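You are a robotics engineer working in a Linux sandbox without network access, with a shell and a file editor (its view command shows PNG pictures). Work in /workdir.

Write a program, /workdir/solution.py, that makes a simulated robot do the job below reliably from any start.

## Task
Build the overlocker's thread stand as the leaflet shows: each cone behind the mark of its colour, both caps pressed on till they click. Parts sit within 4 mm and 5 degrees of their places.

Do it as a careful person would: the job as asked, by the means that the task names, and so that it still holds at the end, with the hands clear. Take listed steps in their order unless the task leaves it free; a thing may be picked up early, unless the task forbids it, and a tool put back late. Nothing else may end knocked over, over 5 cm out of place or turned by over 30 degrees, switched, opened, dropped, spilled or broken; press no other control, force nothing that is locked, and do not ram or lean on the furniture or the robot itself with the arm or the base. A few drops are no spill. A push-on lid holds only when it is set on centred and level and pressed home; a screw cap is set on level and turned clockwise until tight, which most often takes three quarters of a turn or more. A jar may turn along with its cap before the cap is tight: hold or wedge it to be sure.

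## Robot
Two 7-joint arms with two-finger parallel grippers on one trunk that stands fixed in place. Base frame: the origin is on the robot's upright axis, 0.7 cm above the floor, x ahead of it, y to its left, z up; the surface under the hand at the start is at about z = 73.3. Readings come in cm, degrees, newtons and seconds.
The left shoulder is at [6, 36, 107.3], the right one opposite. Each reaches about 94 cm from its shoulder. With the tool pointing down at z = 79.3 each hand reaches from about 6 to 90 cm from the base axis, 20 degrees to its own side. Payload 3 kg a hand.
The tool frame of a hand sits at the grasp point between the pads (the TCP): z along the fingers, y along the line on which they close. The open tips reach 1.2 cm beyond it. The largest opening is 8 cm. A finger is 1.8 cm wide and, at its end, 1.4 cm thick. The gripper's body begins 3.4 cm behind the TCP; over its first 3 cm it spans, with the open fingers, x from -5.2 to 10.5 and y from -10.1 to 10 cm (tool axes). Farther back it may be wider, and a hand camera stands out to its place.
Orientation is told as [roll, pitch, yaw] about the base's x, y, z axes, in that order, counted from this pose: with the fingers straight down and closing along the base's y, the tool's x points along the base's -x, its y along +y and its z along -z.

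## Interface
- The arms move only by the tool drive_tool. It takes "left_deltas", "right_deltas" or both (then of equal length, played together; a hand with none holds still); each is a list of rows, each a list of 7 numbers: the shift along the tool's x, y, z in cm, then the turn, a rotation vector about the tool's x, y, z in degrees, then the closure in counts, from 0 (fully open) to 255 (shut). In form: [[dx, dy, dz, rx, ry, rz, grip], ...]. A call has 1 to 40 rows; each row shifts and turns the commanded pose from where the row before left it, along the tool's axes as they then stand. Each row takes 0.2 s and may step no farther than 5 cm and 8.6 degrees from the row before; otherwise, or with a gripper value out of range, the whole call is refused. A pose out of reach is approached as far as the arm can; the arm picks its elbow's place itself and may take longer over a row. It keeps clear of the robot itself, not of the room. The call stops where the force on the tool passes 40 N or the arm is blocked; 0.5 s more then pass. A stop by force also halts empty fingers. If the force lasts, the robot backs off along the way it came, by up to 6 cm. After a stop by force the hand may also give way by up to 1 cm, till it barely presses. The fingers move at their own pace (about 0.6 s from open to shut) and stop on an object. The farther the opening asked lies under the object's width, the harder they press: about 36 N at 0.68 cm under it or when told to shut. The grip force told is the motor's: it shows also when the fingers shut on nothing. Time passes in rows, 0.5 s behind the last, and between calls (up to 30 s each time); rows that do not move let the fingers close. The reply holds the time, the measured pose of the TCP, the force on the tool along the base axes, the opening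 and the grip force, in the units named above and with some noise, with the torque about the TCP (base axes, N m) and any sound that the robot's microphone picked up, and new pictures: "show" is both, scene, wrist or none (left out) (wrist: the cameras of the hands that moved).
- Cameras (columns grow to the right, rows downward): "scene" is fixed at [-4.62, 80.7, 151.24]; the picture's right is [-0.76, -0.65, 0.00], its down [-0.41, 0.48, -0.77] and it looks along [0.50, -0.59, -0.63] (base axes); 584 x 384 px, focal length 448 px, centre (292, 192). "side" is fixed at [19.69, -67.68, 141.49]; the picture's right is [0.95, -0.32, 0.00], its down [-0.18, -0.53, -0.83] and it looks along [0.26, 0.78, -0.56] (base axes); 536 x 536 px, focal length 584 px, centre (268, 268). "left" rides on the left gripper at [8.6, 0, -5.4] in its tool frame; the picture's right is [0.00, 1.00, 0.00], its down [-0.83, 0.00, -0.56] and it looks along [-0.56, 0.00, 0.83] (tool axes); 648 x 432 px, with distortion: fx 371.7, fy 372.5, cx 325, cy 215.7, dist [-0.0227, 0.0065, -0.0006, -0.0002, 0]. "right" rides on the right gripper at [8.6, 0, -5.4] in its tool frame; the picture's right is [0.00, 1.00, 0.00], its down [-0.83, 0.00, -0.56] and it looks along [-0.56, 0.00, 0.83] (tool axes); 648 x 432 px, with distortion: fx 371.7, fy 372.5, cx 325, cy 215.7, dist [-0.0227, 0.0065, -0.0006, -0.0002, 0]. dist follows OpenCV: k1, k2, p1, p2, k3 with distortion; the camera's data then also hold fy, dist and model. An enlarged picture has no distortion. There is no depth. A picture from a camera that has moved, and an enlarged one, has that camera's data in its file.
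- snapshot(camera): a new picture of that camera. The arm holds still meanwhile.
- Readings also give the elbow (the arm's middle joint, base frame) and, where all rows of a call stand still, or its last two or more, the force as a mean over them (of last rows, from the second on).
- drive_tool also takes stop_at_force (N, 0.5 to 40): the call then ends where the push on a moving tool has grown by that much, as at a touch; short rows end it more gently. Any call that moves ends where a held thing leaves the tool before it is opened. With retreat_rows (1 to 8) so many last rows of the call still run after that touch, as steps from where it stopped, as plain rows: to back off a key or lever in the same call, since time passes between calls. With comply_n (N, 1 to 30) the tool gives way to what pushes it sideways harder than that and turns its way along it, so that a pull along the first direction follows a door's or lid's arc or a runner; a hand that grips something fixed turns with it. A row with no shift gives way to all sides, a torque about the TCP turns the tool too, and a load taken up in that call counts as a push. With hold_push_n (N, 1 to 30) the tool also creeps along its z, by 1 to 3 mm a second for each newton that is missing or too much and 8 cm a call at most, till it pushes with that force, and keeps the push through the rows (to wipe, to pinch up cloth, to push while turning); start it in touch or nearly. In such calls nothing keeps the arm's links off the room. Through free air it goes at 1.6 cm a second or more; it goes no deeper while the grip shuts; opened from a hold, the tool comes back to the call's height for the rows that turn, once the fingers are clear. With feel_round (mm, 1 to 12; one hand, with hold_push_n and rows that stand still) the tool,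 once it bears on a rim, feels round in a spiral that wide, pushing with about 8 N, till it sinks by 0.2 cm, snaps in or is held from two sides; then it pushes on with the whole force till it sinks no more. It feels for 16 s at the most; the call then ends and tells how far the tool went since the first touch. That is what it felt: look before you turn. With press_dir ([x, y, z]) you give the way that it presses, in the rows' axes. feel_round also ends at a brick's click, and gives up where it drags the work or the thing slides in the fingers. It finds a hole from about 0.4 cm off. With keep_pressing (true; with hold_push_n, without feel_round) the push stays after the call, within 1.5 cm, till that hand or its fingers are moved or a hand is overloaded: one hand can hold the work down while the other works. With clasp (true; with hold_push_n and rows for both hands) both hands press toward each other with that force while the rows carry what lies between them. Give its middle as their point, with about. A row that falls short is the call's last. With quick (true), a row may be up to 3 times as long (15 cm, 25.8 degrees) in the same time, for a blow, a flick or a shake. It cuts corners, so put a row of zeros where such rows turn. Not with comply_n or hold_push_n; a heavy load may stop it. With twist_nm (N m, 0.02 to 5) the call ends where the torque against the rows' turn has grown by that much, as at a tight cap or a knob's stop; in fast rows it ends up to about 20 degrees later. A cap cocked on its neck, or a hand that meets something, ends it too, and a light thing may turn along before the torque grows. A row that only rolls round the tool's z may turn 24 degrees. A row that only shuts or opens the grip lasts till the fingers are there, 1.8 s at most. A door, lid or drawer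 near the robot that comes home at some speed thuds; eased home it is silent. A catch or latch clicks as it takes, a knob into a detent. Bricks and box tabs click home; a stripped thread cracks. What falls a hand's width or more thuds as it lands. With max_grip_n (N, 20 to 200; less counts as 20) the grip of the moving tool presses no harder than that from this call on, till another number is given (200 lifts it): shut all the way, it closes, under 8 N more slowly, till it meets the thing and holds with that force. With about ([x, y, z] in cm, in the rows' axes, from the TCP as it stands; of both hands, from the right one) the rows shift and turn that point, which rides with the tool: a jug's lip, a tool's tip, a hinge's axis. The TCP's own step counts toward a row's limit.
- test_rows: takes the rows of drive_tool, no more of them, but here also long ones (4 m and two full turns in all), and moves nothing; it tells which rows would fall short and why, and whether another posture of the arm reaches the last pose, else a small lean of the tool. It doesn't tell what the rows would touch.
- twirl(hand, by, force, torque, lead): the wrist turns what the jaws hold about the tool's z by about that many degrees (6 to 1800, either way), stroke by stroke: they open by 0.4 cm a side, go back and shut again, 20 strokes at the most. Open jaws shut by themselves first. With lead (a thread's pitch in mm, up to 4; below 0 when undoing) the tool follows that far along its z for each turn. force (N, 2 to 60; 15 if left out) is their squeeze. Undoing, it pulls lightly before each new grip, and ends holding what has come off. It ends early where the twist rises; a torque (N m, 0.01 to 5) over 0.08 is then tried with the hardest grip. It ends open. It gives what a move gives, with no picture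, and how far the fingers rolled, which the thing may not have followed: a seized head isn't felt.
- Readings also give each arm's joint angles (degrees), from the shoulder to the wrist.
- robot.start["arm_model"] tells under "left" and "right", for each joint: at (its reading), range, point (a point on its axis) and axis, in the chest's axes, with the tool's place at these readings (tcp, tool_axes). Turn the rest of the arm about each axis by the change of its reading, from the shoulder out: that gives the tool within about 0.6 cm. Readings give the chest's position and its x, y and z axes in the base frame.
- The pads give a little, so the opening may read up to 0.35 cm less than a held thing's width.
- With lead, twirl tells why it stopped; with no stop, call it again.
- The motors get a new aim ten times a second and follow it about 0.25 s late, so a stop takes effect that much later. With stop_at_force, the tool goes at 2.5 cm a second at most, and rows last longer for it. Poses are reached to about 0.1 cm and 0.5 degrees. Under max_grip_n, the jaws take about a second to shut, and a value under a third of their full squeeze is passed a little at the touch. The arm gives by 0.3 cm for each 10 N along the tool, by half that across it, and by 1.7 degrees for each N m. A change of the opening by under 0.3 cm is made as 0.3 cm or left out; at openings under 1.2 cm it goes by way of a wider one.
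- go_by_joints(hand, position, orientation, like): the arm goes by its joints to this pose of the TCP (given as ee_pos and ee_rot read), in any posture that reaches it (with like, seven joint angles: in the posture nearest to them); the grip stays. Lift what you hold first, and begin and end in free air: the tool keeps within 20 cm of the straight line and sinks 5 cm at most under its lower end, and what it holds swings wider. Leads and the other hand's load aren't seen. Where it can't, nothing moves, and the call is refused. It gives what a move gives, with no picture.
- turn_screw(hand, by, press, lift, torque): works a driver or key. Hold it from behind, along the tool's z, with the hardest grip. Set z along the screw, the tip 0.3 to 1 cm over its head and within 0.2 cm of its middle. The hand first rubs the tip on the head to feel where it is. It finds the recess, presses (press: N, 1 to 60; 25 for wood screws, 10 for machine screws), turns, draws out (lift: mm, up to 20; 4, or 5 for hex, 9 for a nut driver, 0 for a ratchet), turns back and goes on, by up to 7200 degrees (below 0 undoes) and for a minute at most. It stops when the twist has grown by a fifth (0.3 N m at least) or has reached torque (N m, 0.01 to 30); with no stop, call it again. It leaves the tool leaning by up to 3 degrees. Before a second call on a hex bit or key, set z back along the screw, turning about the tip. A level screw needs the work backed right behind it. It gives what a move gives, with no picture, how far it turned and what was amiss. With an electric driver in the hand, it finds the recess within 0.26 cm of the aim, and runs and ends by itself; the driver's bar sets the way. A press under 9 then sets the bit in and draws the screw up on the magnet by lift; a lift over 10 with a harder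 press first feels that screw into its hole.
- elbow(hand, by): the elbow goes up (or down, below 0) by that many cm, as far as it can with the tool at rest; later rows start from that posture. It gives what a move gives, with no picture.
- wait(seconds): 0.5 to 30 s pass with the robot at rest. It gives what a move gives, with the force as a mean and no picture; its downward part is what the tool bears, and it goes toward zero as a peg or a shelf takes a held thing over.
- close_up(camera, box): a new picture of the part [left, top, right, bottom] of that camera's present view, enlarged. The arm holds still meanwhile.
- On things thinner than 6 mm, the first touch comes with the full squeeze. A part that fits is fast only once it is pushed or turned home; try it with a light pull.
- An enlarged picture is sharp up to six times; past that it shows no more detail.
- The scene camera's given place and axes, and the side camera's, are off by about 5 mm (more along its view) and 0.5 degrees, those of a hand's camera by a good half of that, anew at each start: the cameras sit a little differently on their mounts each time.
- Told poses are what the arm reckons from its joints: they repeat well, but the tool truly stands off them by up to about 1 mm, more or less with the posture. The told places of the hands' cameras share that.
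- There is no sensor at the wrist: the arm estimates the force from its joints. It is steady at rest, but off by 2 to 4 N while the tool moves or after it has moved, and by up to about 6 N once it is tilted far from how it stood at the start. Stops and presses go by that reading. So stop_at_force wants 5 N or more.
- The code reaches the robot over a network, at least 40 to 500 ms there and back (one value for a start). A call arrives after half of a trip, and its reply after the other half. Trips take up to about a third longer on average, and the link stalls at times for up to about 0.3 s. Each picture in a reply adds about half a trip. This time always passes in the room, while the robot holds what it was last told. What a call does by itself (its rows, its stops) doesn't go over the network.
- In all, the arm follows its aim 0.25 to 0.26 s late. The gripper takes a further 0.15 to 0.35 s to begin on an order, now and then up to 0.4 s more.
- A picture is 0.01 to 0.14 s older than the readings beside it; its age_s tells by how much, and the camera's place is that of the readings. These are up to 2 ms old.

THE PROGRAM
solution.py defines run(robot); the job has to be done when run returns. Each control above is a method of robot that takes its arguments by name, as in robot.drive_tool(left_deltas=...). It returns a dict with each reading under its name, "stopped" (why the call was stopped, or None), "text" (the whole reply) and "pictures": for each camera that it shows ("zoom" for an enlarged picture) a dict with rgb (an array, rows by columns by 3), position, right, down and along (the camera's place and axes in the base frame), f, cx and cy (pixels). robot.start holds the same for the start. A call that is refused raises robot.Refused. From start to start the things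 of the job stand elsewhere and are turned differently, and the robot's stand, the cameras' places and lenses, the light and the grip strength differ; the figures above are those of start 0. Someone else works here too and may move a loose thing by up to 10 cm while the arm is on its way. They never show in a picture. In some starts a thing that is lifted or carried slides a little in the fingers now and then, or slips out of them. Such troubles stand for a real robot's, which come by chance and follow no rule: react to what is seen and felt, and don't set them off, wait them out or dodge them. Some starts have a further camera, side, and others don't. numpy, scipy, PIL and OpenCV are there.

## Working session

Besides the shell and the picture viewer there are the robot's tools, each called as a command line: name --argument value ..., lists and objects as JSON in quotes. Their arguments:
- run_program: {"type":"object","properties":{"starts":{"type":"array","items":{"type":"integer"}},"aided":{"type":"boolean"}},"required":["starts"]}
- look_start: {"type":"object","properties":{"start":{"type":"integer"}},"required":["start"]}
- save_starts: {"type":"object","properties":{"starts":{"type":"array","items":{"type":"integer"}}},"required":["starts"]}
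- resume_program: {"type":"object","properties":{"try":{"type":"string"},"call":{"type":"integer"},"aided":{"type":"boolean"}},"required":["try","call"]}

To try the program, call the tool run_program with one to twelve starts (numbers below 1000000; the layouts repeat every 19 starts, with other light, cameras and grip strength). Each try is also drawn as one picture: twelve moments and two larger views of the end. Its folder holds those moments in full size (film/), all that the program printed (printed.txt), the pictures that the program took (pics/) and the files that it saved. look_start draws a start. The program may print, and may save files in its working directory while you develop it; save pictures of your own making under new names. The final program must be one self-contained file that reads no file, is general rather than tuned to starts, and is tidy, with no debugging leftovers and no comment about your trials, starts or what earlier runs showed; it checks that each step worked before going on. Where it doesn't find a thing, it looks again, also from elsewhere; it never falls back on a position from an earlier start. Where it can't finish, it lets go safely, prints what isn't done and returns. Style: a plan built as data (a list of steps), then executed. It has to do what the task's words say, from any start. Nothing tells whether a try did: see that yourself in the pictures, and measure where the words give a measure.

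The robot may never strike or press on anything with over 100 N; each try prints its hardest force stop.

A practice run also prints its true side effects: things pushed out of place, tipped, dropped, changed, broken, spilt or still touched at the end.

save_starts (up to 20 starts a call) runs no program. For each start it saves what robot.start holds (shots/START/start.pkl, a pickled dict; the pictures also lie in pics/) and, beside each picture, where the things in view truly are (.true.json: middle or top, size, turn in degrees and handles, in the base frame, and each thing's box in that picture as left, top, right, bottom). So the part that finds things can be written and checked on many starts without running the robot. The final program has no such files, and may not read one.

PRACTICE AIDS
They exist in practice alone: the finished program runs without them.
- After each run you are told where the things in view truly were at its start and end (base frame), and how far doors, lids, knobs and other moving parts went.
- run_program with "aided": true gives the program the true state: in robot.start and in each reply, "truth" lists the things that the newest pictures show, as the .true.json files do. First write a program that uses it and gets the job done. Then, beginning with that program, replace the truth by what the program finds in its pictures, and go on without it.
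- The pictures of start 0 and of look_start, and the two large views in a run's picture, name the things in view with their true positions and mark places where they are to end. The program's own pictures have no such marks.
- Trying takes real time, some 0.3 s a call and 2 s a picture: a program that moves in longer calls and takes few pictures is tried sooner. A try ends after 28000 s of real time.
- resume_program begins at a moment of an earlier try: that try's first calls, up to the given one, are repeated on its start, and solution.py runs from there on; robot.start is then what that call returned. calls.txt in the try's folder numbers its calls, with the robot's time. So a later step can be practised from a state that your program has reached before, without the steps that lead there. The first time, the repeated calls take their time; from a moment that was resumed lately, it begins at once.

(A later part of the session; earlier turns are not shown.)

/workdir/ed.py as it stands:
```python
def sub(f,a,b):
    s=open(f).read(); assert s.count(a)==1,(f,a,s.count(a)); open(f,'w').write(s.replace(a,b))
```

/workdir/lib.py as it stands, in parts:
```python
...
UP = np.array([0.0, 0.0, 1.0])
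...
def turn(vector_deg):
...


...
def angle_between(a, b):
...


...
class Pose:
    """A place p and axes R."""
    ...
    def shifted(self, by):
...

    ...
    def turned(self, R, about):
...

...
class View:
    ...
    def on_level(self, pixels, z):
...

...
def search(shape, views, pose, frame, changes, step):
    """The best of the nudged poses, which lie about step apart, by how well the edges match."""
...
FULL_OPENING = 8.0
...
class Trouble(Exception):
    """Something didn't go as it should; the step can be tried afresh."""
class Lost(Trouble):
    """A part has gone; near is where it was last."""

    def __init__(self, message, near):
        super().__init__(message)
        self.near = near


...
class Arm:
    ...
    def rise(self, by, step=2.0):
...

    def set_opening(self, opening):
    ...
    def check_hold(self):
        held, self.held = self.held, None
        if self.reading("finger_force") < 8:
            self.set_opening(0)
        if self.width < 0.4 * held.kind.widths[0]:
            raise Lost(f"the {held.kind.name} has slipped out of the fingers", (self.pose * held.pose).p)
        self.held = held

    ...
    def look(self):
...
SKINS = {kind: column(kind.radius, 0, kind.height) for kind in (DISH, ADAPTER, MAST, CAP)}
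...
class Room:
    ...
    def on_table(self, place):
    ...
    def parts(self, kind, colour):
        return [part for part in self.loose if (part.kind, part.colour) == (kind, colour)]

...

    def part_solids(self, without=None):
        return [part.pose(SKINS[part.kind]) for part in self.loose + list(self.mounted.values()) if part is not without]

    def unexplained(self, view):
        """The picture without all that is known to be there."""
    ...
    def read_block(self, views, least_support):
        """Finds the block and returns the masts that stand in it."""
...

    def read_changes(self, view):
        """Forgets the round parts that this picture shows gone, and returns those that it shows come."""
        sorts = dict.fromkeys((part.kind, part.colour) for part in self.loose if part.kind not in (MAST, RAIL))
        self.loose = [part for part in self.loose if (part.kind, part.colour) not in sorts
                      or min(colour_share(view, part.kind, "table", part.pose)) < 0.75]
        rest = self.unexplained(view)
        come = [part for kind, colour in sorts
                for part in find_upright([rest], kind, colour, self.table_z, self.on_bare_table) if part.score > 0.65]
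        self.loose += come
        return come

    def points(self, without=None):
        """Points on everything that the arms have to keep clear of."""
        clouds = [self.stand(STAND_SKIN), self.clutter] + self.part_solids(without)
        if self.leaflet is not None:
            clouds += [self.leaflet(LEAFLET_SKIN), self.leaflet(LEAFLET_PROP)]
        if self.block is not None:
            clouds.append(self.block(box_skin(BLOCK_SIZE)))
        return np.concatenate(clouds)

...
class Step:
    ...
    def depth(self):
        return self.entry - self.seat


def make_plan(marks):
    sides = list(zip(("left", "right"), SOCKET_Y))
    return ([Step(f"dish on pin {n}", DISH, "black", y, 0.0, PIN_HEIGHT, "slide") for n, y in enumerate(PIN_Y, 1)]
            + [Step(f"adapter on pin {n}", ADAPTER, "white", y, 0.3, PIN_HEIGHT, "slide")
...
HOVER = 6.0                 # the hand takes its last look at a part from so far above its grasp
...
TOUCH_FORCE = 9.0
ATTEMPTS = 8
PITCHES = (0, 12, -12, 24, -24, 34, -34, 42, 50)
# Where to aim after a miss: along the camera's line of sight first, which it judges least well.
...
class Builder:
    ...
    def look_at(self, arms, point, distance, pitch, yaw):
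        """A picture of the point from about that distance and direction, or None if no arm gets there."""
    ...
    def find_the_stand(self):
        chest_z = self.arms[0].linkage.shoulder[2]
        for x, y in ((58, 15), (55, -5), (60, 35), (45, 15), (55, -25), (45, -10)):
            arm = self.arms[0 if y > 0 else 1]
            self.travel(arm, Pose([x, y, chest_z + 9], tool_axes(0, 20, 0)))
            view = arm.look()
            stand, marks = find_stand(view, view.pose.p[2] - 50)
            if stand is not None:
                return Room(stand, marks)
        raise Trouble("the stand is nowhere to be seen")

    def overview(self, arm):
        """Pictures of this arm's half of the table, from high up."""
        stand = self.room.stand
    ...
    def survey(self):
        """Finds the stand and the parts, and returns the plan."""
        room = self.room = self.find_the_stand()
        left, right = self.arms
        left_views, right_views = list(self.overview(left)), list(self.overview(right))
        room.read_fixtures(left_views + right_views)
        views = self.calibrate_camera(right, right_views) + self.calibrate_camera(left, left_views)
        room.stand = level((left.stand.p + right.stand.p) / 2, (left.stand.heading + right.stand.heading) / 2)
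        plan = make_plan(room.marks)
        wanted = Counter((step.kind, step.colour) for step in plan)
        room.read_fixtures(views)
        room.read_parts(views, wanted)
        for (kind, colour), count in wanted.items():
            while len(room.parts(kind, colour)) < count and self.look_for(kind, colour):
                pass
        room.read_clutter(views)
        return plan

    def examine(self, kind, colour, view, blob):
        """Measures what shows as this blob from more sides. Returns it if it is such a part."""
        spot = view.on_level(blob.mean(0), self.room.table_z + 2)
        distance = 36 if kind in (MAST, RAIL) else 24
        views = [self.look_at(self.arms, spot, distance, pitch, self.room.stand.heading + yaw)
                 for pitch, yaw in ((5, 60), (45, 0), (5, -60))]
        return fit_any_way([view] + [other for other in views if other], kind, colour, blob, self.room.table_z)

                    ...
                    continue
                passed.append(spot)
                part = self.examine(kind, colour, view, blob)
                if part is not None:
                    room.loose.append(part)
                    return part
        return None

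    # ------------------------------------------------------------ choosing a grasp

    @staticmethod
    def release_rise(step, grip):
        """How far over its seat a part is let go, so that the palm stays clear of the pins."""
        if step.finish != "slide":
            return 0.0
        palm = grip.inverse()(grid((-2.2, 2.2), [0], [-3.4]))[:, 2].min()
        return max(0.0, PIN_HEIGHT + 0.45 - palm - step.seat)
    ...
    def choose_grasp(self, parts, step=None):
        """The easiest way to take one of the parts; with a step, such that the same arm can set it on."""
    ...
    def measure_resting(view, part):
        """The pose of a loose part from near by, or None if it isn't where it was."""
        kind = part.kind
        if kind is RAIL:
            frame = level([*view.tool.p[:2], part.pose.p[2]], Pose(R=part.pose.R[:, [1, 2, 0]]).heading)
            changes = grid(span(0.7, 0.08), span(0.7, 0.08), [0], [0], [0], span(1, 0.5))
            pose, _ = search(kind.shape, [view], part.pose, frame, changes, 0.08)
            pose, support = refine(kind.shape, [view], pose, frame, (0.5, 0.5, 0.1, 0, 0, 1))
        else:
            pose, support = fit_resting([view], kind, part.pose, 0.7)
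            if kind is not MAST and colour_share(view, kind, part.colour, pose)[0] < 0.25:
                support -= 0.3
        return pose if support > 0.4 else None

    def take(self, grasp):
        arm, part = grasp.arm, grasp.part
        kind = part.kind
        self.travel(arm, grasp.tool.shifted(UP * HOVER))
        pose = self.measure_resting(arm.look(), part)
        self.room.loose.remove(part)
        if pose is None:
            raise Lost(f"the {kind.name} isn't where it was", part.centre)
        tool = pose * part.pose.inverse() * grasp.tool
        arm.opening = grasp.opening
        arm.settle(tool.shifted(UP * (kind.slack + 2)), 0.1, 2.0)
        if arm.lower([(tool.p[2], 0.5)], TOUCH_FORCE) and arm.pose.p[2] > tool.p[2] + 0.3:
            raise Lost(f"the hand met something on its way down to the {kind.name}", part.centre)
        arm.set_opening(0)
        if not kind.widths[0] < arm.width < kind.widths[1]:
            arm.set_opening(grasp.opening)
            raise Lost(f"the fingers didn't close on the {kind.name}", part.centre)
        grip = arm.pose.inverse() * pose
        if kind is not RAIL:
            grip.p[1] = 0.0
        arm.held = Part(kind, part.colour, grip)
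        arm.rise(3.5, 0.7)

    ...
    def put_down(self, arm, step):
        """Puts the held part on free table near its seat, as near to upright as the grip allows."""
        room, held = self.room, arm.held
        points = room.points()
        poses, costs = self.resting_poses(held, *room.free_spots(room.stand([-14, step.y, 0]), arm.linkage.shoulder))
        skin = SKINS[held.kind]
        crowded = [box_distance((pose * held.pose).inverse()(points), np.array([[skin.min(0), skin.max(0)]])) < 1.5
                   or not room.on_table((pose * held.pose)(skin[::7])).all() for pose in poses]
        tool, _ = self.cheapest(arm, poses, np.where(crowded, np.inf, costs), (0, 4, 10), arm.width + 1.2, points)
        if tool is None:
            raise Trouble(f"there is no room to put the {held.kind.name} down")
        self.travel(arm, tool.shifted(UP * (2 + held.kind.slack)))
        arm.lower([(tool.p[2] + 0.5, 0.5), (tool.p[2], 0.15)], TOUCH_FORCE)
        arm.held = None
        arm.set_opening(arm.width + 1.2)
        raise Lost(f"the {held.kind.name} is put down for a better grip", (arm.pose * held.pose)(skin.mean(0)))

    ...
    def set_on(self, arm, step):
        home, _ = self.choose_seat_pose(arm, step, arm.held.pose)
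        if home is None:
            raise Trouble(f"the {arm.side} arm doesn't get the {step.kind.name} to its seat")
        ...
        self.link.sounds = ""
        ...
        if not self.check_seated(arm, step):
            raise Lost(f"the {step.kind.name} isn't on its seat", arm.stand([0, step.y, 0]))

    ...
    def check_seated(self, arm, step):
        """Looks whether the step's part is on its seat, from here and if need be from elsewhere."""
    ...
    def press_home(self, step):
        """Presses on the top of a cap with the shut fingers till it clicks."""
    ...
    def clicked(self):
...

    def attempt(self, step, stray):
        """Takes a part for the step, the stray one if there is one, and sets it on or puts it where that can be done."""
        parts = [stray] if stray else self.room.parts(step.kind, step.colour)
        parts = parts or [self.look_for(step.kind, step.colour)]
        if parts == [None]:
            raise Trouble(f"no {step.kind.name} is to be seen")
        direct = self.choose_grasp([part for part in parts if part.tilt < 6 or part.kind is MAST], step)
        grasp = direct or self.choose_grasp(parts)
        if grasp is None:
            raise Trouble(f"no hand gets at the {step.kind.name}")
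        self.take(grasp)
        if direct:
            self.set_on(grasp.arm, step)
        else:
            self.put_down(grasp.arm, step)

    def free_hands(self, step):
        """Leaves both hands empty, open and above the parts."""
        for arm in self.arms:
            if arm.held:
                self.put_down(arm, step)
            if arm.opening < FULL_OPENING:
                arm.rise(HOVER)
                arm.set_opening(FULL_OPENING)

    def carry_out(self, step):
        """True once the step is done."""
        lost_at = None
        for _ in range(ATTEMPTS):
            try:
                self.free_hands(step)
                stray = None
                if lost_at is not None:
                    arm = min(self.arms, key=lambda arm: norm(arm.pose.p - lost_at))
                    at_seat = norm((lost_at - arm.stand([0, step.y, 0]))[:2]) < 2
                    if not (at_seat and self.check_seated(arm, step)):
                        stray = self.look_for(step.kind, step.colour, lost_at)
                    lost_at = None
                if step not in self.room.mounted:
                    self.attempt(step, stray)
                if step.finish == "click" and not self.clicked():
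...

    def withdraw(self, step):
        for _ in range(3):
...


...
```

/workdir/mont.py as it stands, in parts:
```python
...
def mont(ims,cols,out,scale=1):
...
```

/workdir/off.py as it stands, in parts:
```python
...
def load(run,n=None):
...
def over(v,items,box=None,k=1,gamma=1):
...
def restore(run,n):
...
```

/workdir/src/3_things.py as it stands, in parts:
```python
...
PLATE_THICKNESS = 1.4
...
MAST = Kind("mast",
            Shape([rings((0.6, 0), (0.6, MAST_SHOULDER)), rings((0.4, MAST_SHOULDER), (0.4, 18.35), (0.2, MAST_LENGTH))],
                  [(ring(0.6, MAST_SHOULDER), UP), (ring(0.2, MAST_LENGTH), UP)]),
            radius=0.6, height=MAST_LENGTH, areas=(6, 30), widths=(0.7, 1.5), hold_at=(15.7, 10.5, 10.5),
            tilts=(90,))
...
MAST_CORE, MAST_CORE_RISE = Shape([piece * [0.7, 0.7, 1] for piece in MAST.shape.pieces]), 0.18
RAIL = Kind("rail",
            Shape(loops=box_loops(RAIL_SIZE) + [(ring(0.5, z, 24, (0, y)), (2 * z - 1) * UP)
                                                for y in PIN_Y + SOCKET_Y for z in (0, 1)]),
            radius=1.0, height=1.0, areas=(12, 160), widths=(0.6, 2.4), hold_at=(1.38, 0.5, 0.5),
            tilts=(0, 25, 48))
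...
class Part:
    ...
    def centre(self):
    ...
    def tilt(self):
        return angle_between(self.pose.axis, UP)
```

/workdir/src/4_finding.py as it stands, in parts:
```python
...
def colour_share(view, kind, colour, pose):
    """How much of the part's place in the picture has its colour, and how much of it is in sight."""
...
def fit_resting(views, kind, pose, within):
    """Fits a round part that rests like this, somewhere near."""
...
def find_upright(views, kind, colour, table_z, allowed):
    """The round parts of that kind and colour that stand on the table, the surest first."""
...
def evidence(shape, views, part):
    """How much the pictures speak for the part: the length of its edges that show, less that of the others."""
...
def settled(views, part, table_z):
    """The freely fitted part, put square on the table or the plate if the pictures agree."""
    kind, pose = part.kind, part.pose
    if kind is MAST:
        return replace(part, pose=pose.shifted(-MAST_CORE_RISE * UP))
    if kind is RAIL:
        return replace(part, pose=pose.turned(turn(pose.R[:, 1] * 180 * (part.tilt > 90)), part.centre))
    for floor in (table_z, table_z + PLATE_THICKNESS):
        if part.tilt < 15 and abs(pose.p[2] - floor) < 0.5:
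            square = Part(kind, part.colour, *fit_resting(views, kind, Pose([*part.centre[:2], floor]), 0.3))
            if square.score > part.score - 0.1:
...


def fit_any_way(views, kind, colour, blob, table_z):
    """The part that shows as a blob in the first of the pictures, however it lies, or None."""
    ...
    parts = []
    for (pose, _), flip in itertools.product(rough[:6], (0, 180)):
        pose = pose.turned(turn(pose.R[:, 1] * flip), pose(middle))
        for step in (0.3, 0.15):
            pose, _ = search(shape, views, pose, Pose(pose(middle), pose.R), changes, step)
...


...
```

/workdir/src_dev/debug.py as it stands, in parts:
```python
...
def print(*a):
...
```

```bash
cd /workdir && python3 - <<'E'
from ed import sub
sub('src/5_arm.py','''    """A part has gone; near is where it was last."""

    def __init__(self, message, near):
        super().__init__(message)
        self.near = near''','''    """A part has to be looked for; its pose is the last that is known."""

    def __init__(self, message, part):
        super().__init__(message)
        self.part = part''')
sub('src/5_arm.py','''slipped out of the fingers", (self.pose * held.pose).p)''','''slipped out of the fingers", held.moved(self.pose))''')
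sub('src/3_things.py','''        return angle_between(self.pose.axis, UP)
''','''        return angle_between(self.pose.axis, UP)

    @property
    def sort(self):
        return self.kind, self.colour

    def moved(self, by):
        return replace(self, pose=by * self.pose)

    def flipped(self):
        return replace(self, pose=self.pose.turned(turn(self.pose.R[:, 1] * 180), self.centre))
''')
sub('src/4_finding.py','''        return replace(part, pose=pose.shifted(-MAST_CORE_RISE * UP))
    if kind is RAIL:
        return replace(part, pose=pose.turned(turn(pose.R[:, 1] * 180 * (part.tilt > 90)), part.centre))
    for floor in (table_z, table_z + PLATE_THICKNESS):
        if part.tilt < 15 and abs(pose.p[2] - floor) < 0.5:
            square = Part(kind, part.colour, *fit_resting(views, kind, Pose([*part.centre[:2], floor]), 0.3))''','''        return part.moved(Pose(-MAST_CORE_RISE * UP))
    if part.kind is RAIL:
        return part.flipped() if part.tilt > 90 else part
    for floor in (table_z, table_z + PLATE_THICKNESS):
        if part.tilt < 15 and abs(part.pose.p[2] - floor) < 0.5:
            square = Part(*part.sort, *fit_resting(views, part.kind, Pose([*part.centre[:2], floor]), 0.3))''')
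sub('src/4_finding.py','''    kind, pose = part.kind, part.pose
    if kind is MAST:''','''    if part.kind is MAST:''')
sub('src/4_finding.py','''    for (pose, _), flip in itertools.product(rough[:6], (0, 180)):
        pose = pose.turned(turn(pose.R[:, 1] * flip), pose(middle))
''','''    for pose in [way for pose, _ in rough[:6] for way in (pose, Part(kind, colour, pose).flipped().pose)]:
''')
s=open('src/6_room.py').read()
a=s.index('    def read_changes'); b=s.index('    def points(self')
s=s[:a]+'''    def read_newcomers(self, view):
        """Notes round parts that this picture shows where none was; each replaces the nearest that is gone."""
        rest, noted = self.unexplained(view), False
        for kind, colour in dict.fromkeys(part.sort for part in self.loose if part.kind not in (MAST, RAIL)):
            for new in find_upright([rest], kind, colour, self.table_z, self.on_bare_table):
                gone = [part for part in self.parts(kind, colour) if norm(part.centre - new.centre) < 13
                        and min(colour_share(view, kind, colour, part.pose)) < 0.25]
                if gone:
                    self.loose.remove(min(gone, key=lambda part: norm(part.centre - new.centre)))
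                    self.loose.append(new)
                    noted = True
        return noted

    def worst_neighbour(self, part):
        """The loose round part that is most in the way of a hand that goes for this one, in a list."""
        near = [other for other in self.loose if other is not part and other.kind not in (MAST, RAIL)
                and norm(other.centre - part.centre) < 7 + other.kind.height]
        return sorted(near, key=lambda other: norm(other.centre - part.centre) - other.kind.height)[:1]

'''+s[b:]
s=s.replace("if (part.kind, part.colour) == (kind, colour)]","if part.sort == (kind, colour)]")
s=s.replace('''    def part_solids(self, without=None):
        return [part.pose(SKINS[part.kind]) for part in self.loose + list(self.mounted.values()) if part is not without]
''','''    def known_parts(self):
        return self.loose + list(self.mounted.values())

    def part_solids(self, without=None):
        return [part.pose(SKINS[part.kind]) for part in self.known_parts() if part is not without]
''')
open('src/6_room.py','w').write(s)
sub('src/7_plan.py','''        return self.entry - self.seat
''','''        return self.entry - self.seat

    @property
    def sort(self):
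        return self.kind, self.colour
''')
J='src/8_job.py'
sub(J,'Counter((step.kind, step.colour) for step in plan)','Counter(step.sort for step in plan)')
s=open(J).read()
a=s.index('    def examine('); b=s.index('    # ------------------------------------------------------------ choosing a grasp')
s=s[:a]+'''    def views_round(self, point, distance):
        views = [self.look_at(self.arms, point, distance, pitch, self.room.stand.heading + yaw)
                 for pitch, yaw in ((5, 60), (45, 0), (5, -60))]
        return list(filter(None, views))

    def examine(self, kind, colour, view, blob):
        """Measures what shows as this blob from more sides. Returns it if it is such a part, and a new one."""
        views = self.views_round(view.on_level(blob.mean(0), self.room.table_z + 2), 34 if kind in (MAST, RAIL) else 24)
        part = fit_any_way([view] + views, kind, colour, blob, self.room.table_z)
        if part and all(norm(part.centre - other.centre) > 0.8 for other in self.room.known_parts() if other.kind is kind):
            return part
        return None

    def look_for(self, kind, colour, near=None):
        """Looks for one more part of that sort, lying any way: near that place first, then all over."""
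        room = self.room
        if kind is MAST and room.block is not None:
            known = len(room.parts(kind, colour))
            masts = room.read_block(self.views_round(room.block(UP * 6), 36), MAST_SUPPORT)
            if len(room.parts(kind, colour)) > known:
                return masts[0]
        sights = [] if near is None else [(36, 30, 0), (48, 15, 70), (48, 15, -70)]
        nearby = (self.look_at(self.arms, np.r_[near[:2], room.table_z], distance, pitch, room.stand.heading + yaw)
                  for distance, pitch, yaw in sights)
        passed = []
        for view in filter(None, itertools.chain(nearby, *map(self.overview, self.arms))):
            blobs = room.unexplained(view).blobs(colour, room.table_z + 2, kind.areas[0], 2 * kind.areas[1])
            for blob in sorted(blobs, key=len, reverse=True):
                spot = view.on_level(blob.mean(0), room.table_z + 2)
                if not room.on_table(spot) or sum(norm(spot - other) < 3 for other in passed) >= 2:
                    continue
                passed.append(spot)
                part = self.examine(kind, colour, view, blob)
                if part is not None:
                    room.loose.append(part)
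                    return part
        return None

'''+s[b:]
a=s.index('    def attempt('); b=s.index('    def withdraw(')
s=s[:a]+'''    def attempt(self, step, stray):
        """Sets a part on, the stray one first; where that can't be done, it lays the part or a neighbour elsewhere."""
        parts = [stray] if stray and stray.sort == step.sort else self.room.parts(*step.sort)
        parts = parts or [self.look_for(*step.sort)]
        if parts == [None]:
            raise Trouble(f"no {step.kind.name} is to be seen")
        direct = self.choose_grasp([part for part in parts if part.tilt < 6 or part.kind is MAST], step)
        grasp = direct or self.choose_grasp(parts) or self.choose_grasp(self.room.worst_neighbour(parts[0]))
        if grasp is None:
            raise Trouble(f"no hand gets at the {step.kind.name}")
        self.take(grasp)
        if direct:
            self.set_on(grasp.arm, step)
        else:
            self.put_down(grasp.arm, step)

    def free_hands(self, step):
        """Leaves both hands empty, open and above the parts."""
        for arm in self.arms:
            if arm.held:
                self.put_down(arm, step)
            if arm.opening < FULL_OPENING:
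                arm.rise(HOVER)
                arm.set_opening(FULL_OPENING)

    def find_again(self, step, lost):
        """Looks for a lost part, first on the step's seat if it was over that. Returns it if it lies loose."""
        arm = min(self.arms, key=lambda arm: norm(arm.pose.p - lost.centre))
        over_seat = lost.sort == step.sort and norm((lost.centre - arm.stand([0, step.y, 0]))[:2]) < 2
        if over_seat and self.check_seated(arm, step):
            return None
        return self.look_for(*lost.sort, lost.centre)

    def carry_out(self, step):
        """True once the step is done."""
        lost = None
        for _ in range(ATTEMPTS):
            try:
                self.free_hands(step)
                stray, lost = lost and self.find_again(step, lost), None
                if step not in self.room.mounted:
                    self.attempt(step, stray)
                if step.finish == "click" and not self.clicked():
                    self.press_home(step)
                    if not self.clicked():
                        raise Trouble("the cap didn't click")
                return True
            except Trouble as trouble:
                print(f"{step.name}: {trouble}")
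                lost = trouble.part if isinstance(trouble, Lost) else lost
        return False

'''+s[b:]
open(J,'w').write(s)
sub(J,'ATTEMPTS = 8\n','ATTEMPTS = 10\nMAST_SUPPORT = 0.35         # the share of its edges that shows where a mast stands\n')
sub(J,'''            if kind is not MAST and colour_share(view, kind, part.colour, pose)[0] < 0.25:
                support -= 0.3
        return pose if support > 0.4 else None''','''            other_way = Part(*part.sort, *fit_resting([view], kind, part.flipped().pose, 0.7))
            if part.tilt < 6 and other_way.score > support + 0.1 and \\
                    evidence(kind.shape, [view], other_way) > evidence(kind.shape, [view], replace(part, pose=pose)):
                return None
            if kind is not MAST and colour_share(view, kind, part.colour, pose)[0] < 0.25:
                support -= 0.3
        return pose if support > 0.32 else None''')
sub(J,'''        pose = self.measure_resting(arm.look(), part)
        self.room.loose.remove(part)
        if pose is None:
            raise Lost(f"the {kind.name} isn't where it was", part.centre)
''','''        view = arm.look()
        pose = self.measure_resting(view, part)
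        if pose is not None and self.room.read_newcomers(view):
            raise Trouble(f"something near the {kind.name} has been moved")
        self.room.loose.remove(part)
        if pose is None:
            raise Lost(f"the {kind.name} isn't where it was", part)
''')
sub(J,'''on its way down to the {kind.name}", part.centre)''','''on its way down to the {kind.name}", part)''')
sub(J,'''didn't close on the {kind.name}", part.centre)''','''didn't close on the {kind.name}", part)''')
sub(J,'''is put down for a better grip", (arm.pose * held.pose)(skin.mean(0)))''','''is put down on a free spot", held.moved(arm.pose))''')
sub(J,'''        arm.held = None
        arm.set_opening(arm.width + 1.2)
        arm.rise(HOVER)''','''        part, arm.held = arm.held.moved(arm.pose), None
        arm.set_opening(arm.width + 1.2)
        arm.rise(HOVER)''')
sub(J,'''isn't on its seat", arm.stand([0, step.y, 0]))''','''isn't on its seat", part)''')
E
./build.py debug && python3 -c "import solution" && rm -f log.txt; python3 -m pyflakes lib.py 2>&1 | head; cat > t14.py <<'E'
from off import *
for f in sorted(glob.glob('runs/008*/d*_rest.jpg')):
    run,n=f.split('/')[1],int(f[-12:-9]); room=restore(run,n).room; v=load(run,n); old=list(room.loose)
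    if room.read_newcomers(v): print(run,n,[(p.kind.name,p.centre,p.score) for p in room.loose if p not in old],[(p.kind.name,p.centre) for p in old if p not in room.loose])
E
python3 t14.py
```

```text
python3.13: No module named pyflakes
008_start19 98 [('adapter', array([32.53,  4.05, 76.29]), 0.6973684430122375)] [('adapter', array([33.04, 10.3 , 76.29]))]
```

run_program --starts '[1,3,4,6,24]' --aided true

```text
start 1: the program ran to its end; ended at 1052 s after 463 calls; force stops 0; side effects: none; picture: runs/009_start1/film.png
truly, at the start (base frame, cm): cone dish middle [80.8, -24.6, 73.7], turned 119.0 degrees; cone adapter middle [68.5, -8.1, 74.7], turned 168.0 degrees; overlock cone middle [56.2, 56.2, 78.3], turned 63.0 degrees; cone dish middle [75.1, 0.5, 73.7], turned 169.0 degrees; cone adapter middle [54.7, -7.0, 74.7], turned -60.0 degrees; overlock cone middle [40.4, 38.5, 78.3], turned -84.0 degrees; cone dish middle [44.0, 10.1, 73.7], turned 152.0 degrees; cone adapter middle [52.6, 0.3, 74.7], turned -45.0 degrees; overlock cone middle [48.5, 47.8, 78.3], turned -80.0 degrees; cone dish middle [64.9, -20.9, 73.7], turned 2.0 degrees; cone adapter middle [73.2, 10.0, 74.7], turned -10.0 degrees; overlock cone middle [59.6, 46.2, 78.3], turned -113.0 degrees; stand mast middle [73.6, -10.5, 82.8], turned -82.0 degrees; stand mast middle [74.5, -16.9, 82.8], turned -82.0 degrees; thread guide rail middle [70.5, 37.3, 74.8], turned -82.0 degrees; mast cap middle [48.8, 28.3, 74.1], turned 179.0 degrees
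truly, at the end (base frame, cm): cone dish middle [65.4, 4.9, 75.1], turned 157.0 degrees; cone adapter middle [65.4, 4.9, 76.5], turned 47.0 degrees; overlock cone middle [62.3, 27.4, 80.1], turned 26.0 degrees; cone dish middle [63.3, 19.9, 75.1], turned -139.0 degrees; cone adapter middle [64.4, 12.4, 76.5], turned -1.0 degrees; overlock cone middle [63.3, 20.0, 80.1], turned -121.0 degrees; cone dish middle [62.3, 27.5, 75.1], turned -167.0 degrees; cone adapter middle [63.4, 20.0, 76.5], turned -37.0 degrees; overlock cone middle [64.4, 12.3, 80.1], turned -62.0 degrees; cone dish middle [64.4, 12.4, 75.1], turned 23.0 degrees; cone adapter middle [62.2, 27.5, 76.5], turned -4.0 degrees; overlock cone middle [65.4, 4.9, 80.1], turned 126.0 degrees; stand mast middle [61.5, 33.2, 83.8], turned -39.0 degrees; stand mast middle [66.2, -0.8, 83.8], turned -97.0 degrees; thread guide rail middle [63.8, 16.2, 91.5], turned -82.0 degrees; mast cap middle [61.5, 33.2, 93.0], turned -157.0 degrees

start 3: the program ran to its end; ended at 791 s after 353 calls; force stops 0; side effects: none; picture: runs/009_start3/film.png
truly, at the start (base frame, cm): cone dish middle [46.9, -4.6, 74.4], turned 179.0 degrees; cone adapter middle [40.7, 9.0, 75.4], turned 39.0 degrees; overlock cone middle [50.3, 55.8, 79.1], turned -117.0 degrees; cone dish middle [67.7, -23.6, 74.4], turned 131.0 degrees; cone adapter middle [45.5, -22.9, 75.4], turned 114.0 degrees; overlock cone middle [40.8, 40.6, 79.1], turned 108.0 degrees; cone dish middle [64.5, 15.1, 74.4], turned -41.0 degrees; cone adapter middle [35.9, -1.1, 75.4], turned 155.0 degrees; overlock cone middle [39.7, 56.3, 79.1], turned -84.0 degrees; cone dish middle [57.1, -16.7, 74.4], turned 143.0 degrees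; cone adapter middle [66.6, -0.1, 75.4], turned 11.0 degrees; overlock cone middle [53.6, 43.6, 79.1], turned -18.0 degrees; stand mast middle [64.5, -9.0, 83.5], turned -87.0 degrees; stand mast middle [64.8, -15.3, 83.5], turned -87.0 degrees; thread guide rail middle [65.5, 39.0, 75.5], turned -87.0 degrees; mast cap middle [38.7, 22.8, 74.8], turned 117.0 degrees
truly, at the end (base frame, cm): cone dish middle [56.4, 29.9, 75.8], turned -150.0 degrees; cone adapter middle [56.5, 29.9, 77.2], turned 87.0 degrees; overlock cone middle [56.4, 29.9, 80.9], turned -129.0 degrees; cone dish middle [57.7, 7.1, 75.8], turned 89.0 degrees; cone adapter middle [57.7, 7.1, 77.2], turned 177.0 degrees; overlock cone middle [56.9, 22.3, 80.9], turned 66.0 degrees; cone dish middle [56.8, 22.3, 75.8], turned -68.0 degrees; cone adapter middle [56.9, 22.3, 77.2], turned -158.0 degrees; overlock cone middle [57.3, 14.6, 80.9], turned -66.0 degrees; cone dish middle [57.3, 14.7, 75.8], turned 157.0 degrees; cone adapter middle [57.3, 14.7, 77.2], turned -1.0 degrees; overlock cone middle [57.6, 7.2, 80.9], turned -60.0 degrees; stand mast middle [56.1, 35.7, 84.5], turned -42.0 degrees; stand mast middle [57.9, 1.3, 84.5], turned -101.0 degrees; thread guide rail middle [57.1, 18.5, 92.3], turned 93.0 degrees; mast cap middle [57.9, 1.3, 93.8], turned 60.0 degrees

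start 4: the program ran to its end; ended at 884 s after 365 calls; force stops 0; side effects: none; picture: runs/009_start4/film.png
truly, at the start (base frame, cm): cone dish middle [69.1, -5.9, 75.3], turned 127.0 degrees; cone adapter middle [75.9, 5.7, 76.3], turned 152.0 degrees; overlock cone middle [50.7, 62.4, 80.0], turned -72.0 degrees; cone dish middle [55.3, -0.1, 75.3], turned 67.0 degrees; cone adapter middle [55.2, 16.3, 76.3], turned 66.0 degrees; overlock cone middle [43.3, 47.3, 80.0], turned -57.0 degrees; cone dish middle [59.3, -12.1, 75.3], turned -94.0 degrees; cone adapter middle [50.1, 23.7, 76.3], turned -35.0 degrees; overlock cone middle [38.5, 59.0, 80.0], turned -90.0 degrees; cone dish middle [87.5, -16.0, 75.3], turned 76.0 degrees; cone adapter middle [42.8, 29.9, 76.3], turned -97.0 degrees; overlock cone middle [57.0, 50.7, 80.0], turned 169.0 degrees; stand mast middle [76.1, -0.7, 84.4], turned -77.0 degrees; stand mast middle [77.5, -6.9, 84.4], turned -77.0 degrees; thread guide rail middle [69.6, 43.2, 76.4], turned -77.0 degrees; mast cap middle [42.0, 37.6, 75.7], turned 69.0 degrees
truly, at the end (base frame, cm): cone dish middle [63.3, 28.8, 76.7], turned 171.0 degrees; cone adapter middle [66.6, 14.0, 78.1], turned 120.0 degrees; overlock cone middle [61.6, 36.2, 81.8], turned -90.0 degrees; cone dish middle [61.6, 36.2, 76.7], turned 124.0 degrees; cone adapter middle [64.9, 21.4, 78.1], turned 49.0 degrees; overlock cone middle [63.2, 28.7, 81.8], turned -30.0 degrees; cone dish middle [65.0, 21.4, 76.7], turned -35.0 degrees; cone adapter middle [63.3, 28.8, 78.1], turned 8.0 degrees; overlock cone middle [64.8, 21.4, 81.8], turned -152.0 degrees; cone dish middle [66.6, 14.0, 76.7], turned 117.0 degrees; cone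 adapter middle [61.6, 36.2, 78.1], turned -70.0 degrees; overlock cone middle [66.5, 14.0, 81.8], turned -163.0 degrees; stand mast middle [60.3, 41.9, 85.4], turned -33.0 degrees; stand mast middle [67.9, 8.3, 85.4], turned -79.0 degrees; thread guide rail middle [64.1, 25.1, 93.1], turned 103.0 degrees; mast cap middle [60.3, 41.9, 94.7], turned 82.0 degrees

start 6: the program ran to its end; ended at 752 s after 361 calls; force stops 0; side effects: none; picture: runs/009_start6/film.png
truly, at the start (base frame, cm): cone dish middle [67.1, 14.9, 74.3], turned -69.0 degrees; cone adapter middle [42.3, -12.3, 75.3], turned -39.0 degrees; overlock cone middle [46.9, 55.2, 78.9], turned -64.0 degrees; cone dish middle [53.0, -14.9, 74.3], turned -133.0 degrees; cone adapter middle [41.8, 8.0, 75.3], turned 151.0 degrees; overlock cone middle [35.2, 42.7, 78.9], turned -95.0 degrees; cone dish middle [60.0, -7.9, 74.3], turned -155.0 degrees; cone adapter middle [69.9, 1.6, 75.3], turned -48.0 degrees; overlock cone middle [30.7, 51.8, 78.9], turned -77.0 degrees; cone dish middle [62.6, -24.4, 74.3], turned -8.0 degrees; cone adapter middle [40.3, 15.3, 75.3], turned 9.0 degrees; overlock cone middle [44.4, 44.4, 78.9], turned -101.0 degrees; stand mast middle [67.9, -6.5, 83.4], turned -76.0 degrees; stand mast middle [69.5, -12.7, 83.4], turned -76.0 degrees; thread guide rail middle [59.5, 40.7, 75.4], turned -76.0 degrees; mast cap middle [35.6, 32.3, 74.7], turned -113.0 degrees
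truly, at the end (base frame, cm): cone dish middle [52.5, 30.0, 75.7], turned -66.0 degrees; cone adapter middle [58.0, 7.9, 77.1], turned 20.0 degrees; overlock cone middle [52.4, 30.0, 80.7], turned -80.0 degrees; cone dish middle [56.1, 15.3, 75.7], turned -74.0 degrees; cone adapter middle [54.3, 22.7, 77.1], turned -149.0 degrees; overlock cone middle [54.3, 22.8, 80.7], turned -111.0 degrees; cone dish middle [54.3, 22.6, 75.7], turned 173.0 degrees; cone adapter middle [56.2, 15.3, 77.1], turned -51.0 degrees; overlock cone middle [56.1, 15.3, 80.7], turned -137.0 degrees; cone dish middle [58.1, 8.0, 75.7], turned -7.0 degrees; cone adapter middle [52.4, 30.0, 77.1], turned 56.0 degrees; overlock cone middle [58.0, 7.9, 80.7], turned -132.0 degrees; stand mast middle [50.9, 35.6, 84.4], turned -31.0 degrees; stand mast middle [59.4, 2.3, 84.4], turned -76.0 degrees; thread guide rail middle [55.3, 18.9, 92.1], turned -76.0 degrees; mast cap middle [59.4, 2.3, 93.6], turned -174.0 degrees

start 24: the program ran to its end; ended at 766 s after 355 calls; force stops 0; side effects: none; picture: runs/009_start24/film.png
truly, at the start (base frame, cm): cone dish middle [60.7, -28.1, 75.6], turned -154.0 degrees; cone adapter middle [48.2, 5.0, 76.6], turned 109.0 degrees; overlock cone middle [69.9, 52.9, 80.2], turned -66.0 degrees; cone dish middle [48.3, -19.0, 75.6], turned -43.0 degrees; cone adapter middle [55.2, 14.1, 76.6], turned -123.0 degrees; overlock cone middle [50.9, 39.3, 80.2], turned -139.0 degrees; cone dish middle [74.5, 9.5, 75.6], turned 119.0 degrees; cone adapter middle [44.6, 26.5, 76.6], turned 117.0 degrees; overlock cone middle [59.9, 53.7, 80.2], turned -70.0 degrees; cone dish middle [72.9, -4.9, 75.6], turned 73.0 degrees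; cone adapter middle [56.2, -6.9, 76.6], turned 19.0 degrees; overlock cone middle [60.7, 42.2, 80.2], turned 178.0 degrees; stand mast middle [71.3, -11.9, 84.7], turned -95.0 degrees; stand mast middle [70.7, -18.2, 84.7], turned -95.0 degrees; thread guide rail middle [78.5, 33.8, 76.7], turned -94.0 degrees; mast cap middle [50.3, 30.0, 76.0], turned 95.0 degrees
truly, at the end (base frame, cm): cone dish middle [66.7, 5.0, 77.0], turned -173.0 degrees; cone adapter middle [67.3, 12.5, 78.4], turned 149.0 degrees; overlock cone middle [68.4, 27.7, 82.0], turned -85.0 degrees; cone dish middle [67.3, 12.6, 77.0], turned -2.0 degrees; cone adapter middle [67.9, 20.1, 78.4], turned -82.0 degrees; overlock cone middle [67.9, 20.2, 82.0], turned 172.0 degrees; cone dish middle [68.5, 27.7, 77.0], turned 115.0 degrees; cone adapter middle [68.5, 27.7, 78.4], turned 141.0 degrees; overlock cone middle [67.3, 12.6, 82.0], turned -150.0 degrees; cone dish middle [67.9, 20.1, 77.0], turned 145.0 degrees; cone adapter middle [66.7, 5.0, 78.4], turned 44.0 degrees; overlock cone middle [66.6, 4.9, 82.0], turned 129.0 degrees; stand mast middle [69.0, 33.5, 85.7], turned -66.0 degrees; stand mast middle [66.1, -0.8, 85.7], turned -124.0 degrees; thread guide rail middle [67.6, 16.3, 93.4], turned -95.0 degrees; mast cap middle [69.0, 33.5, 94.9], turned 106.0 degrees
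```

```bash
cd /workdir && mkdir -p old/v2 && cp src/*.py old/v2/ && cat > rep.py <<'E'
#!/usr/bin/env python3
import sys,glob,re,numpy as np
from collections import defaultdict
np.set_printoptions(precision=2, suppress=True, linewidth=200)
st=defaultdict(list)
for f in sorted(sum((glob.glob(f'runs/{a}*/log.txt') for a in sys.argv[1:] if a!='-s'),[])):
    L=open(f).read().split('\n'); print('==',f.split('/')[1],sum(l.startswith('@ result') and l.endswith('True') for l in L),'done; snaps',sum("snap" in l for l in L),[l for l in L if 'cpu' in l][-1:][0][-8:] if any('cpu' in l for l in L) else '')
    g=0
    for l in L:
        if l.startswith('@ ==='): g=0
        if l.startswith('@ take'): g=0; feet=[]
        if l.startswith('@ grip'): g+=1; feet.append(float(re.search(r'foot \[(.*?)\]',l)[1].split()[2]))
        if l.startswith('@ result') and g>2: print('   aims',g,l[9:],feet)
        if l.startswith(('@ !!','@ CRASH','@ examine','@ DROP')): print('  ',l[2:190])
        if 'out of reach' in l or 'blocked' in l: print('  ',l[:230])
        m=re.match(r'@ (resting|grip|seated) (\w+) (?:(True|False) )?v\d+ sup (\S+)(?: (True|False))?',l)
        if m: st[m[1],m[2],m[3] or m[5] or ''].append(float(m[4]))
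if '-s' in sys.argv:
    for k in sorted(st): print(k,len(st[k]),np.sort(st[k])[:3],np.median(st[k]),max(st[k]))
E
chmod +x rep.py; ./rep.py 009 -s
```

```text
== 009_start1 17 done; snaps 2 p cpu 71
   !! adapter on pin 4: the adapter has slipped out of the fingers
   examine adapter white v171 from 171 to 177 (array([63.59, -6.79, 74.65]), 0.9, 'tilt 96.0 err [0.09 0.01 0.05] truetilt 96')
   !! adapter on pin 4: the adapter is put down on a free spot
   examine adapter white v191 from 191 to 197 (array([50.82,  2.76, 74.69]), 0.69, 'tilt 0.0 err [ 0.02  0.06 -0.01] truetilt 0')
   aims 4 yellow cone True [7.96, 7.97, 7.9, 7.92]
   !! blue cone: the cone has slipped out of the fingers
   examine cone blue v288 from 288 to 292 (array([82.58, 56.6 , 75.53]), 0.64, 'tilt 94.1 err [-0.02  0.1   0.03] truetilt 94')
   !! blue cone: the cone is put down on a free spot
   examine cone blue v306 from 306 to 312 (array([51.62,  3.68, 75.46]), 0.82, 'tilt 94.2 err [ 0.02 -0.02 -0.04] truetilt 94')
   !! blue cone: the cone is put down on a free spot
   examine cone blue v326 from 326 to 332 (array([50.47,  3.23, 78.34]), 0.92, 'tilt 0.0 err [0.07 0.03 0.04] truetilt 0')
   aims 4 left cap True [1.44, 1.54, 1.53, 1.51]
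== 009_start24 17 done; snaps 2 p cpu 37
== 009_start3 17 done; snaps 2 p cpu 39
== 009_start4 17 done; snaps 2 p cpu 37
   aims 4 dish on pin 4 True [1.46, 1.44, 1.39, 1.41]
== 009_start6 17 done; snaps 2 p cpu 40
('grip', 'adapter', '') 40 [0.64 0.65 0.66] 0.73 0.93
('grip', 'cap', '') 22 [0.66 0.66 0.67] 0.8200000000000001 0.99
('grip', 'cone', '') 42 [0.63 0.74 0.78] 0.95 1.0
('grip', 'dish', '') 42 [0.52 0.57 0.57] 0.7 0.86
('grip', 'mast', '') 20 [0.88 0.89 0.91] 0.94 0.97
('grip', 'rail', '') 10 [0.53 0.54 0.8 ] 0.81 0.97
('resting', 'adapter', 'True') 22 [0.2  0.26 0.29] 0.345 0.45
('resting', 'cap', 'True') 10 [0.28 0.39 0.39] 0.42 0.48
('resting', 'cone', 'True') 23 [0.16 0.18 0.18] 0.22 0.26
('resting', 'dish', 'True') 20 [0.72 0.74 0.74] 0.805 0.94
('resting', 'mast', 'True') 10 [0.52 0.56 0.56] 0.68 0.72
('resting', 'rail', 'True') 5 [0.9  0.91 0.92] 0.92 0.93
('seated', 'adapter', 'True') 20 [0.4  0.43 0.46] 0.625 0.8
('seated', 'cap', 'True') 10 [0.86 0.91 0.93] 0.945 0.97
('seated', 'cone', 'True') 20 [0.77 0.77 0.77] 0.845 0.92
('seated', 'dish', 'True') 20 [0.67 0.81 0.81] 0.855 0.93
('seated', 'mast', 'True') 10 [0.69 0.71 0.72] 0.77 0.82
('seated', 'rail', 'True') 5 [0.87 0.89 0.89] 0.89 0.92
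```

View /workdir/runs/009_start1/film.png

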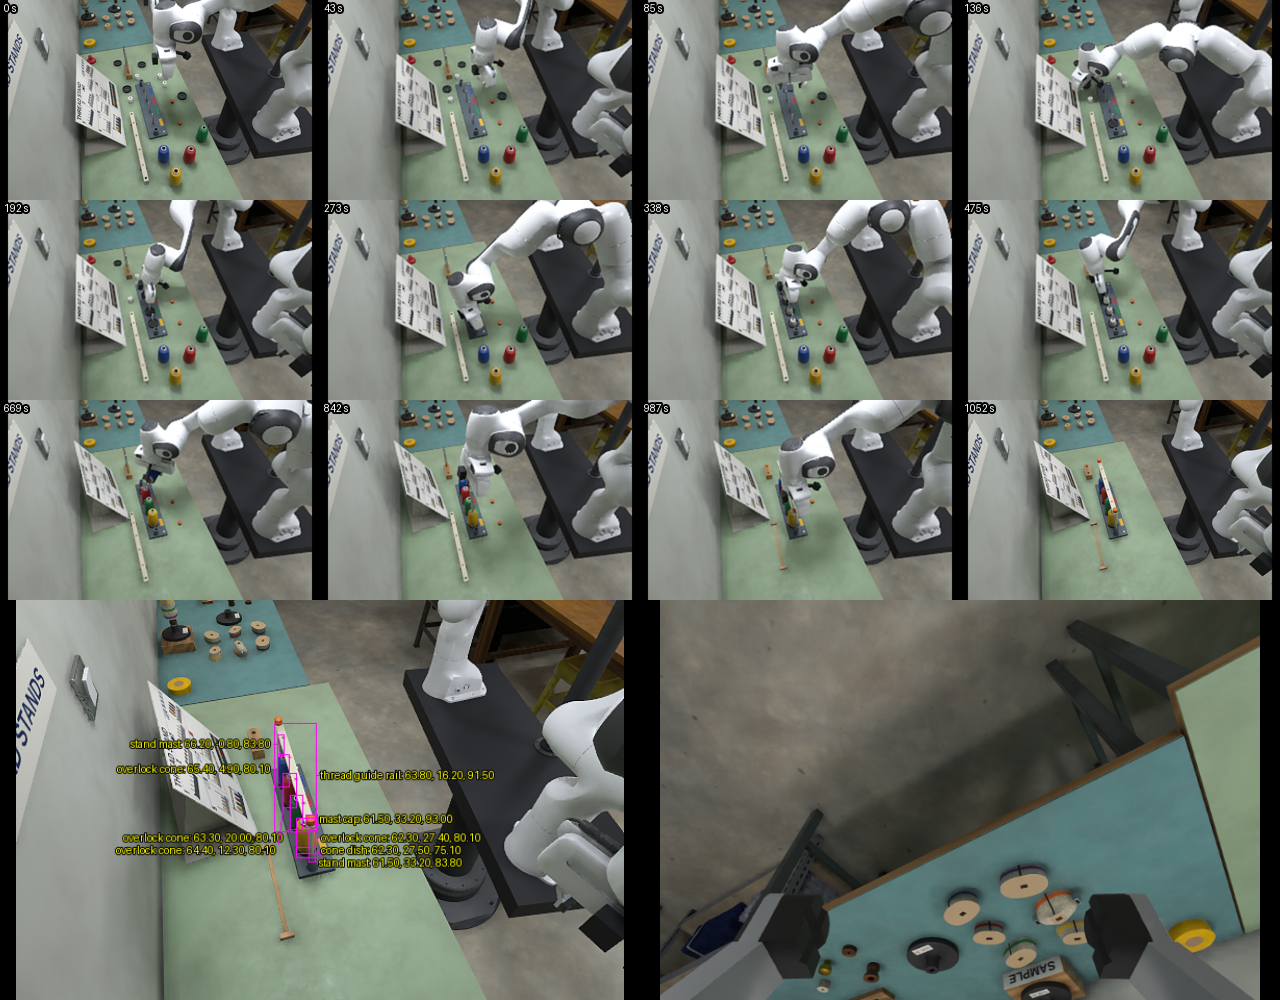

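```bash
cd /workdir
ls v | head -60; cat leaf.py; for s in 0 1 2 3 4 5 6 7 8; do python3 - <<E
import json,glob
for f in sorted(glob.glob('shots/$s/pics/*scene*.true.json')):
    d=json.load(open(f)); d=d if isinstance(d,list) else d.get('things',d)
    print($s,[t for t in d if 'rail' in t['name']], [(t['name'],t['tilt']) for t in d if t.get('tilt')])
E
done
```

```text
a.jpg
a.png
b.jpg
b.png
c.png
cov_19_dish.png
cov_24_dish.png
d.png
from meas import *
import json
def ld(n):
    p=json.load(open(f'runs/002_start0/pics/{n}.json'));p['rgb']=cv2.imread(f'runs/002_start0/pics/{n}.png')[...,::-1];return View(p,M['right' if 'right' in n else 'left'])
def tri(obs):
    A=np.zeros((3,3));b=np.zeros(3)
    for v,px in obs:
        d=v.rays(np.array(px,float));Q=np.eye(3)-np.outer(d,d);A+=Q;b+=Q@v.pose.p
    return B.inverse()(np.linalg.solve(A,b))
f=lambda x,y,ox,oy:(647-(x-ox)/1.2,431-(y-oy)/1.2)
a,b,c,d=ld('001_left'),ld('002_left'),ld('000_left'),ld('014_left')
print('low L',B.inverse()(a.on_level(f(142,1474,0,1046),73.4)),tri([(a,f(142,1474,0,1046)),(c,(434,118))]))
print('low R',B.inverse()(a.on_level(f(695,1488,0,1046),73.4)),tri([(a,f(695,1488,0,1046)),(c,(97,163))]))
print('top R',tri([(a,f(682,1101,0,1046)),(b,f(1402,1074,778,1046))]))
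for p in [(833,86),(852,510),(1100,42),(1540,460)]: print('table',B.inverse()(d.on_level(f(*p,778,0),73.3)))
r=ld('000_right')
for p in [(195,340),(0,5)]: print('table',B.inverse()(r.on_level(p,73.3)))
print('red',B.inverse()(r.on_level((241,300),74.3)),'block',B.inverse()([63.45,-9.25,76.7]))
0 [{'name': 'thread guide rail', 'centre': [58.2, 41.6, 75.0], 'size': [37.0, 2.0, 1.0], 'yaw': -80.0, 'tilt': 0, 'foot_top_z': [74.5, 75.5], 'box': [130, 208, 244, 316]}] []
1 [{'name': 'thread guide rail', 'centre': [70.5, 37.3, 74.8], 'size': [37.0, 2.0, 1.0], 'yaw': -82.0, 'tilt': 0, 'foot_top_z': [74.3, 75.3], 'box': [233, 215, 271, 350]}] []
2 [{'name': 'thread guide rail', 'centre': [68.0, 41.1, 75.7], 'size': [37.0, 2.0, 1.0], 'yaw': -93.0, 'tilt': 0, 'foot_top_z': [75.2, 76.2], 'box': [105, 195, 214, 319]}] []
3 [{'name': 'thread guide rail', 'centre': [65.5, 39.0, 75.5], 'size': [37.0, 2.0, 1.0], 'yaw': -87.0, 'tilt': 0, 'foot_top_z': [75.0, 76.0], 'box': [217, 76, 298, 152]}] []
4 [{'name': 'thread guide rail', 'centre': [69.6, 43.2, 76.4], 'size': [37.0, 2.0, 1.0], 'yaw': -77.0, 'tilt': 0, 'foot_top_z': [75.9, 76.9], 'box': [149, 180, 240, 267]}] []
5 [{'name': 'thread guide rail', 'centre': [68.2, 29.6, 74.9], 'size': [37.0, 2.0, 1.0], 'yaw': -94.0, 'tilt': 0, 'foot_top_z': [74.4, 75.4], 'box': [113, 206, 260, 294]}] []
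6 [{'name': 'thread guide rail', 'centre': [59.5, 40.7, 75.4], 'size': [37.0, 2.0, 1.0], 'yaw': -76.0, 'tilt': 0, 'foot_top_z': [74.9, 75.9], 'box': [354, 89, 405, 185]}] []
7 [{'name': 'thread guide rail', 'centre': [75.1, 24.0, 75.0], 'size': [37.0, 2.0, 1.0], 'yaw': -95.0, 'tilt': 180, 'foot_top_z': [74.5, 75.5], 'box': [245, 222, 297, 346]}] [('thread guide rail', 180)]
8 [{'name': 'thread guide rail', 'centre': [69.4, 14.7, 75.3], 'size': [37.0, 2.0, 1.0], 'yaw': -102.0, 'tilt': 0, 'foot_top_z': [74.8, 75.8], 'box': [113, 182, 225, 297]}] []
```

```bash
cd /workdir && ls runs/002_start0/pics | grep png | tr '\n' ' '; ls shots/7/pics; python3 - <<'E'
from off import *
fs=sorted(glob.glob('runs/002_start0/pics/*zoom*.png'))
print(len(fs))
ims=[cv2.imread(f)[::-1,::-1].copy() for f in fs[:9]]
mont(ims,3,'v/a.jpg',0.85)
E
```

```text
000_left.png 000_right.png 000_scene.png 000_side.png 001_left.png 002_left.png 003_left.png 005_zoom.png 006_zoom.png 007_zoom.png 008_zoom.png 009_left.png 010_zoom.png 011_zoom.png 013_zoom.png 014_left.png 015_right.png 018_left.png 000_left.json
000_left.png
000_left.true.json
000_right.json
000_right.png
000_right.true.json
000_scene.json
000_scene.png
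000_scene.true.json
000_side.json
000_side.png
000_side.true.json
7
```

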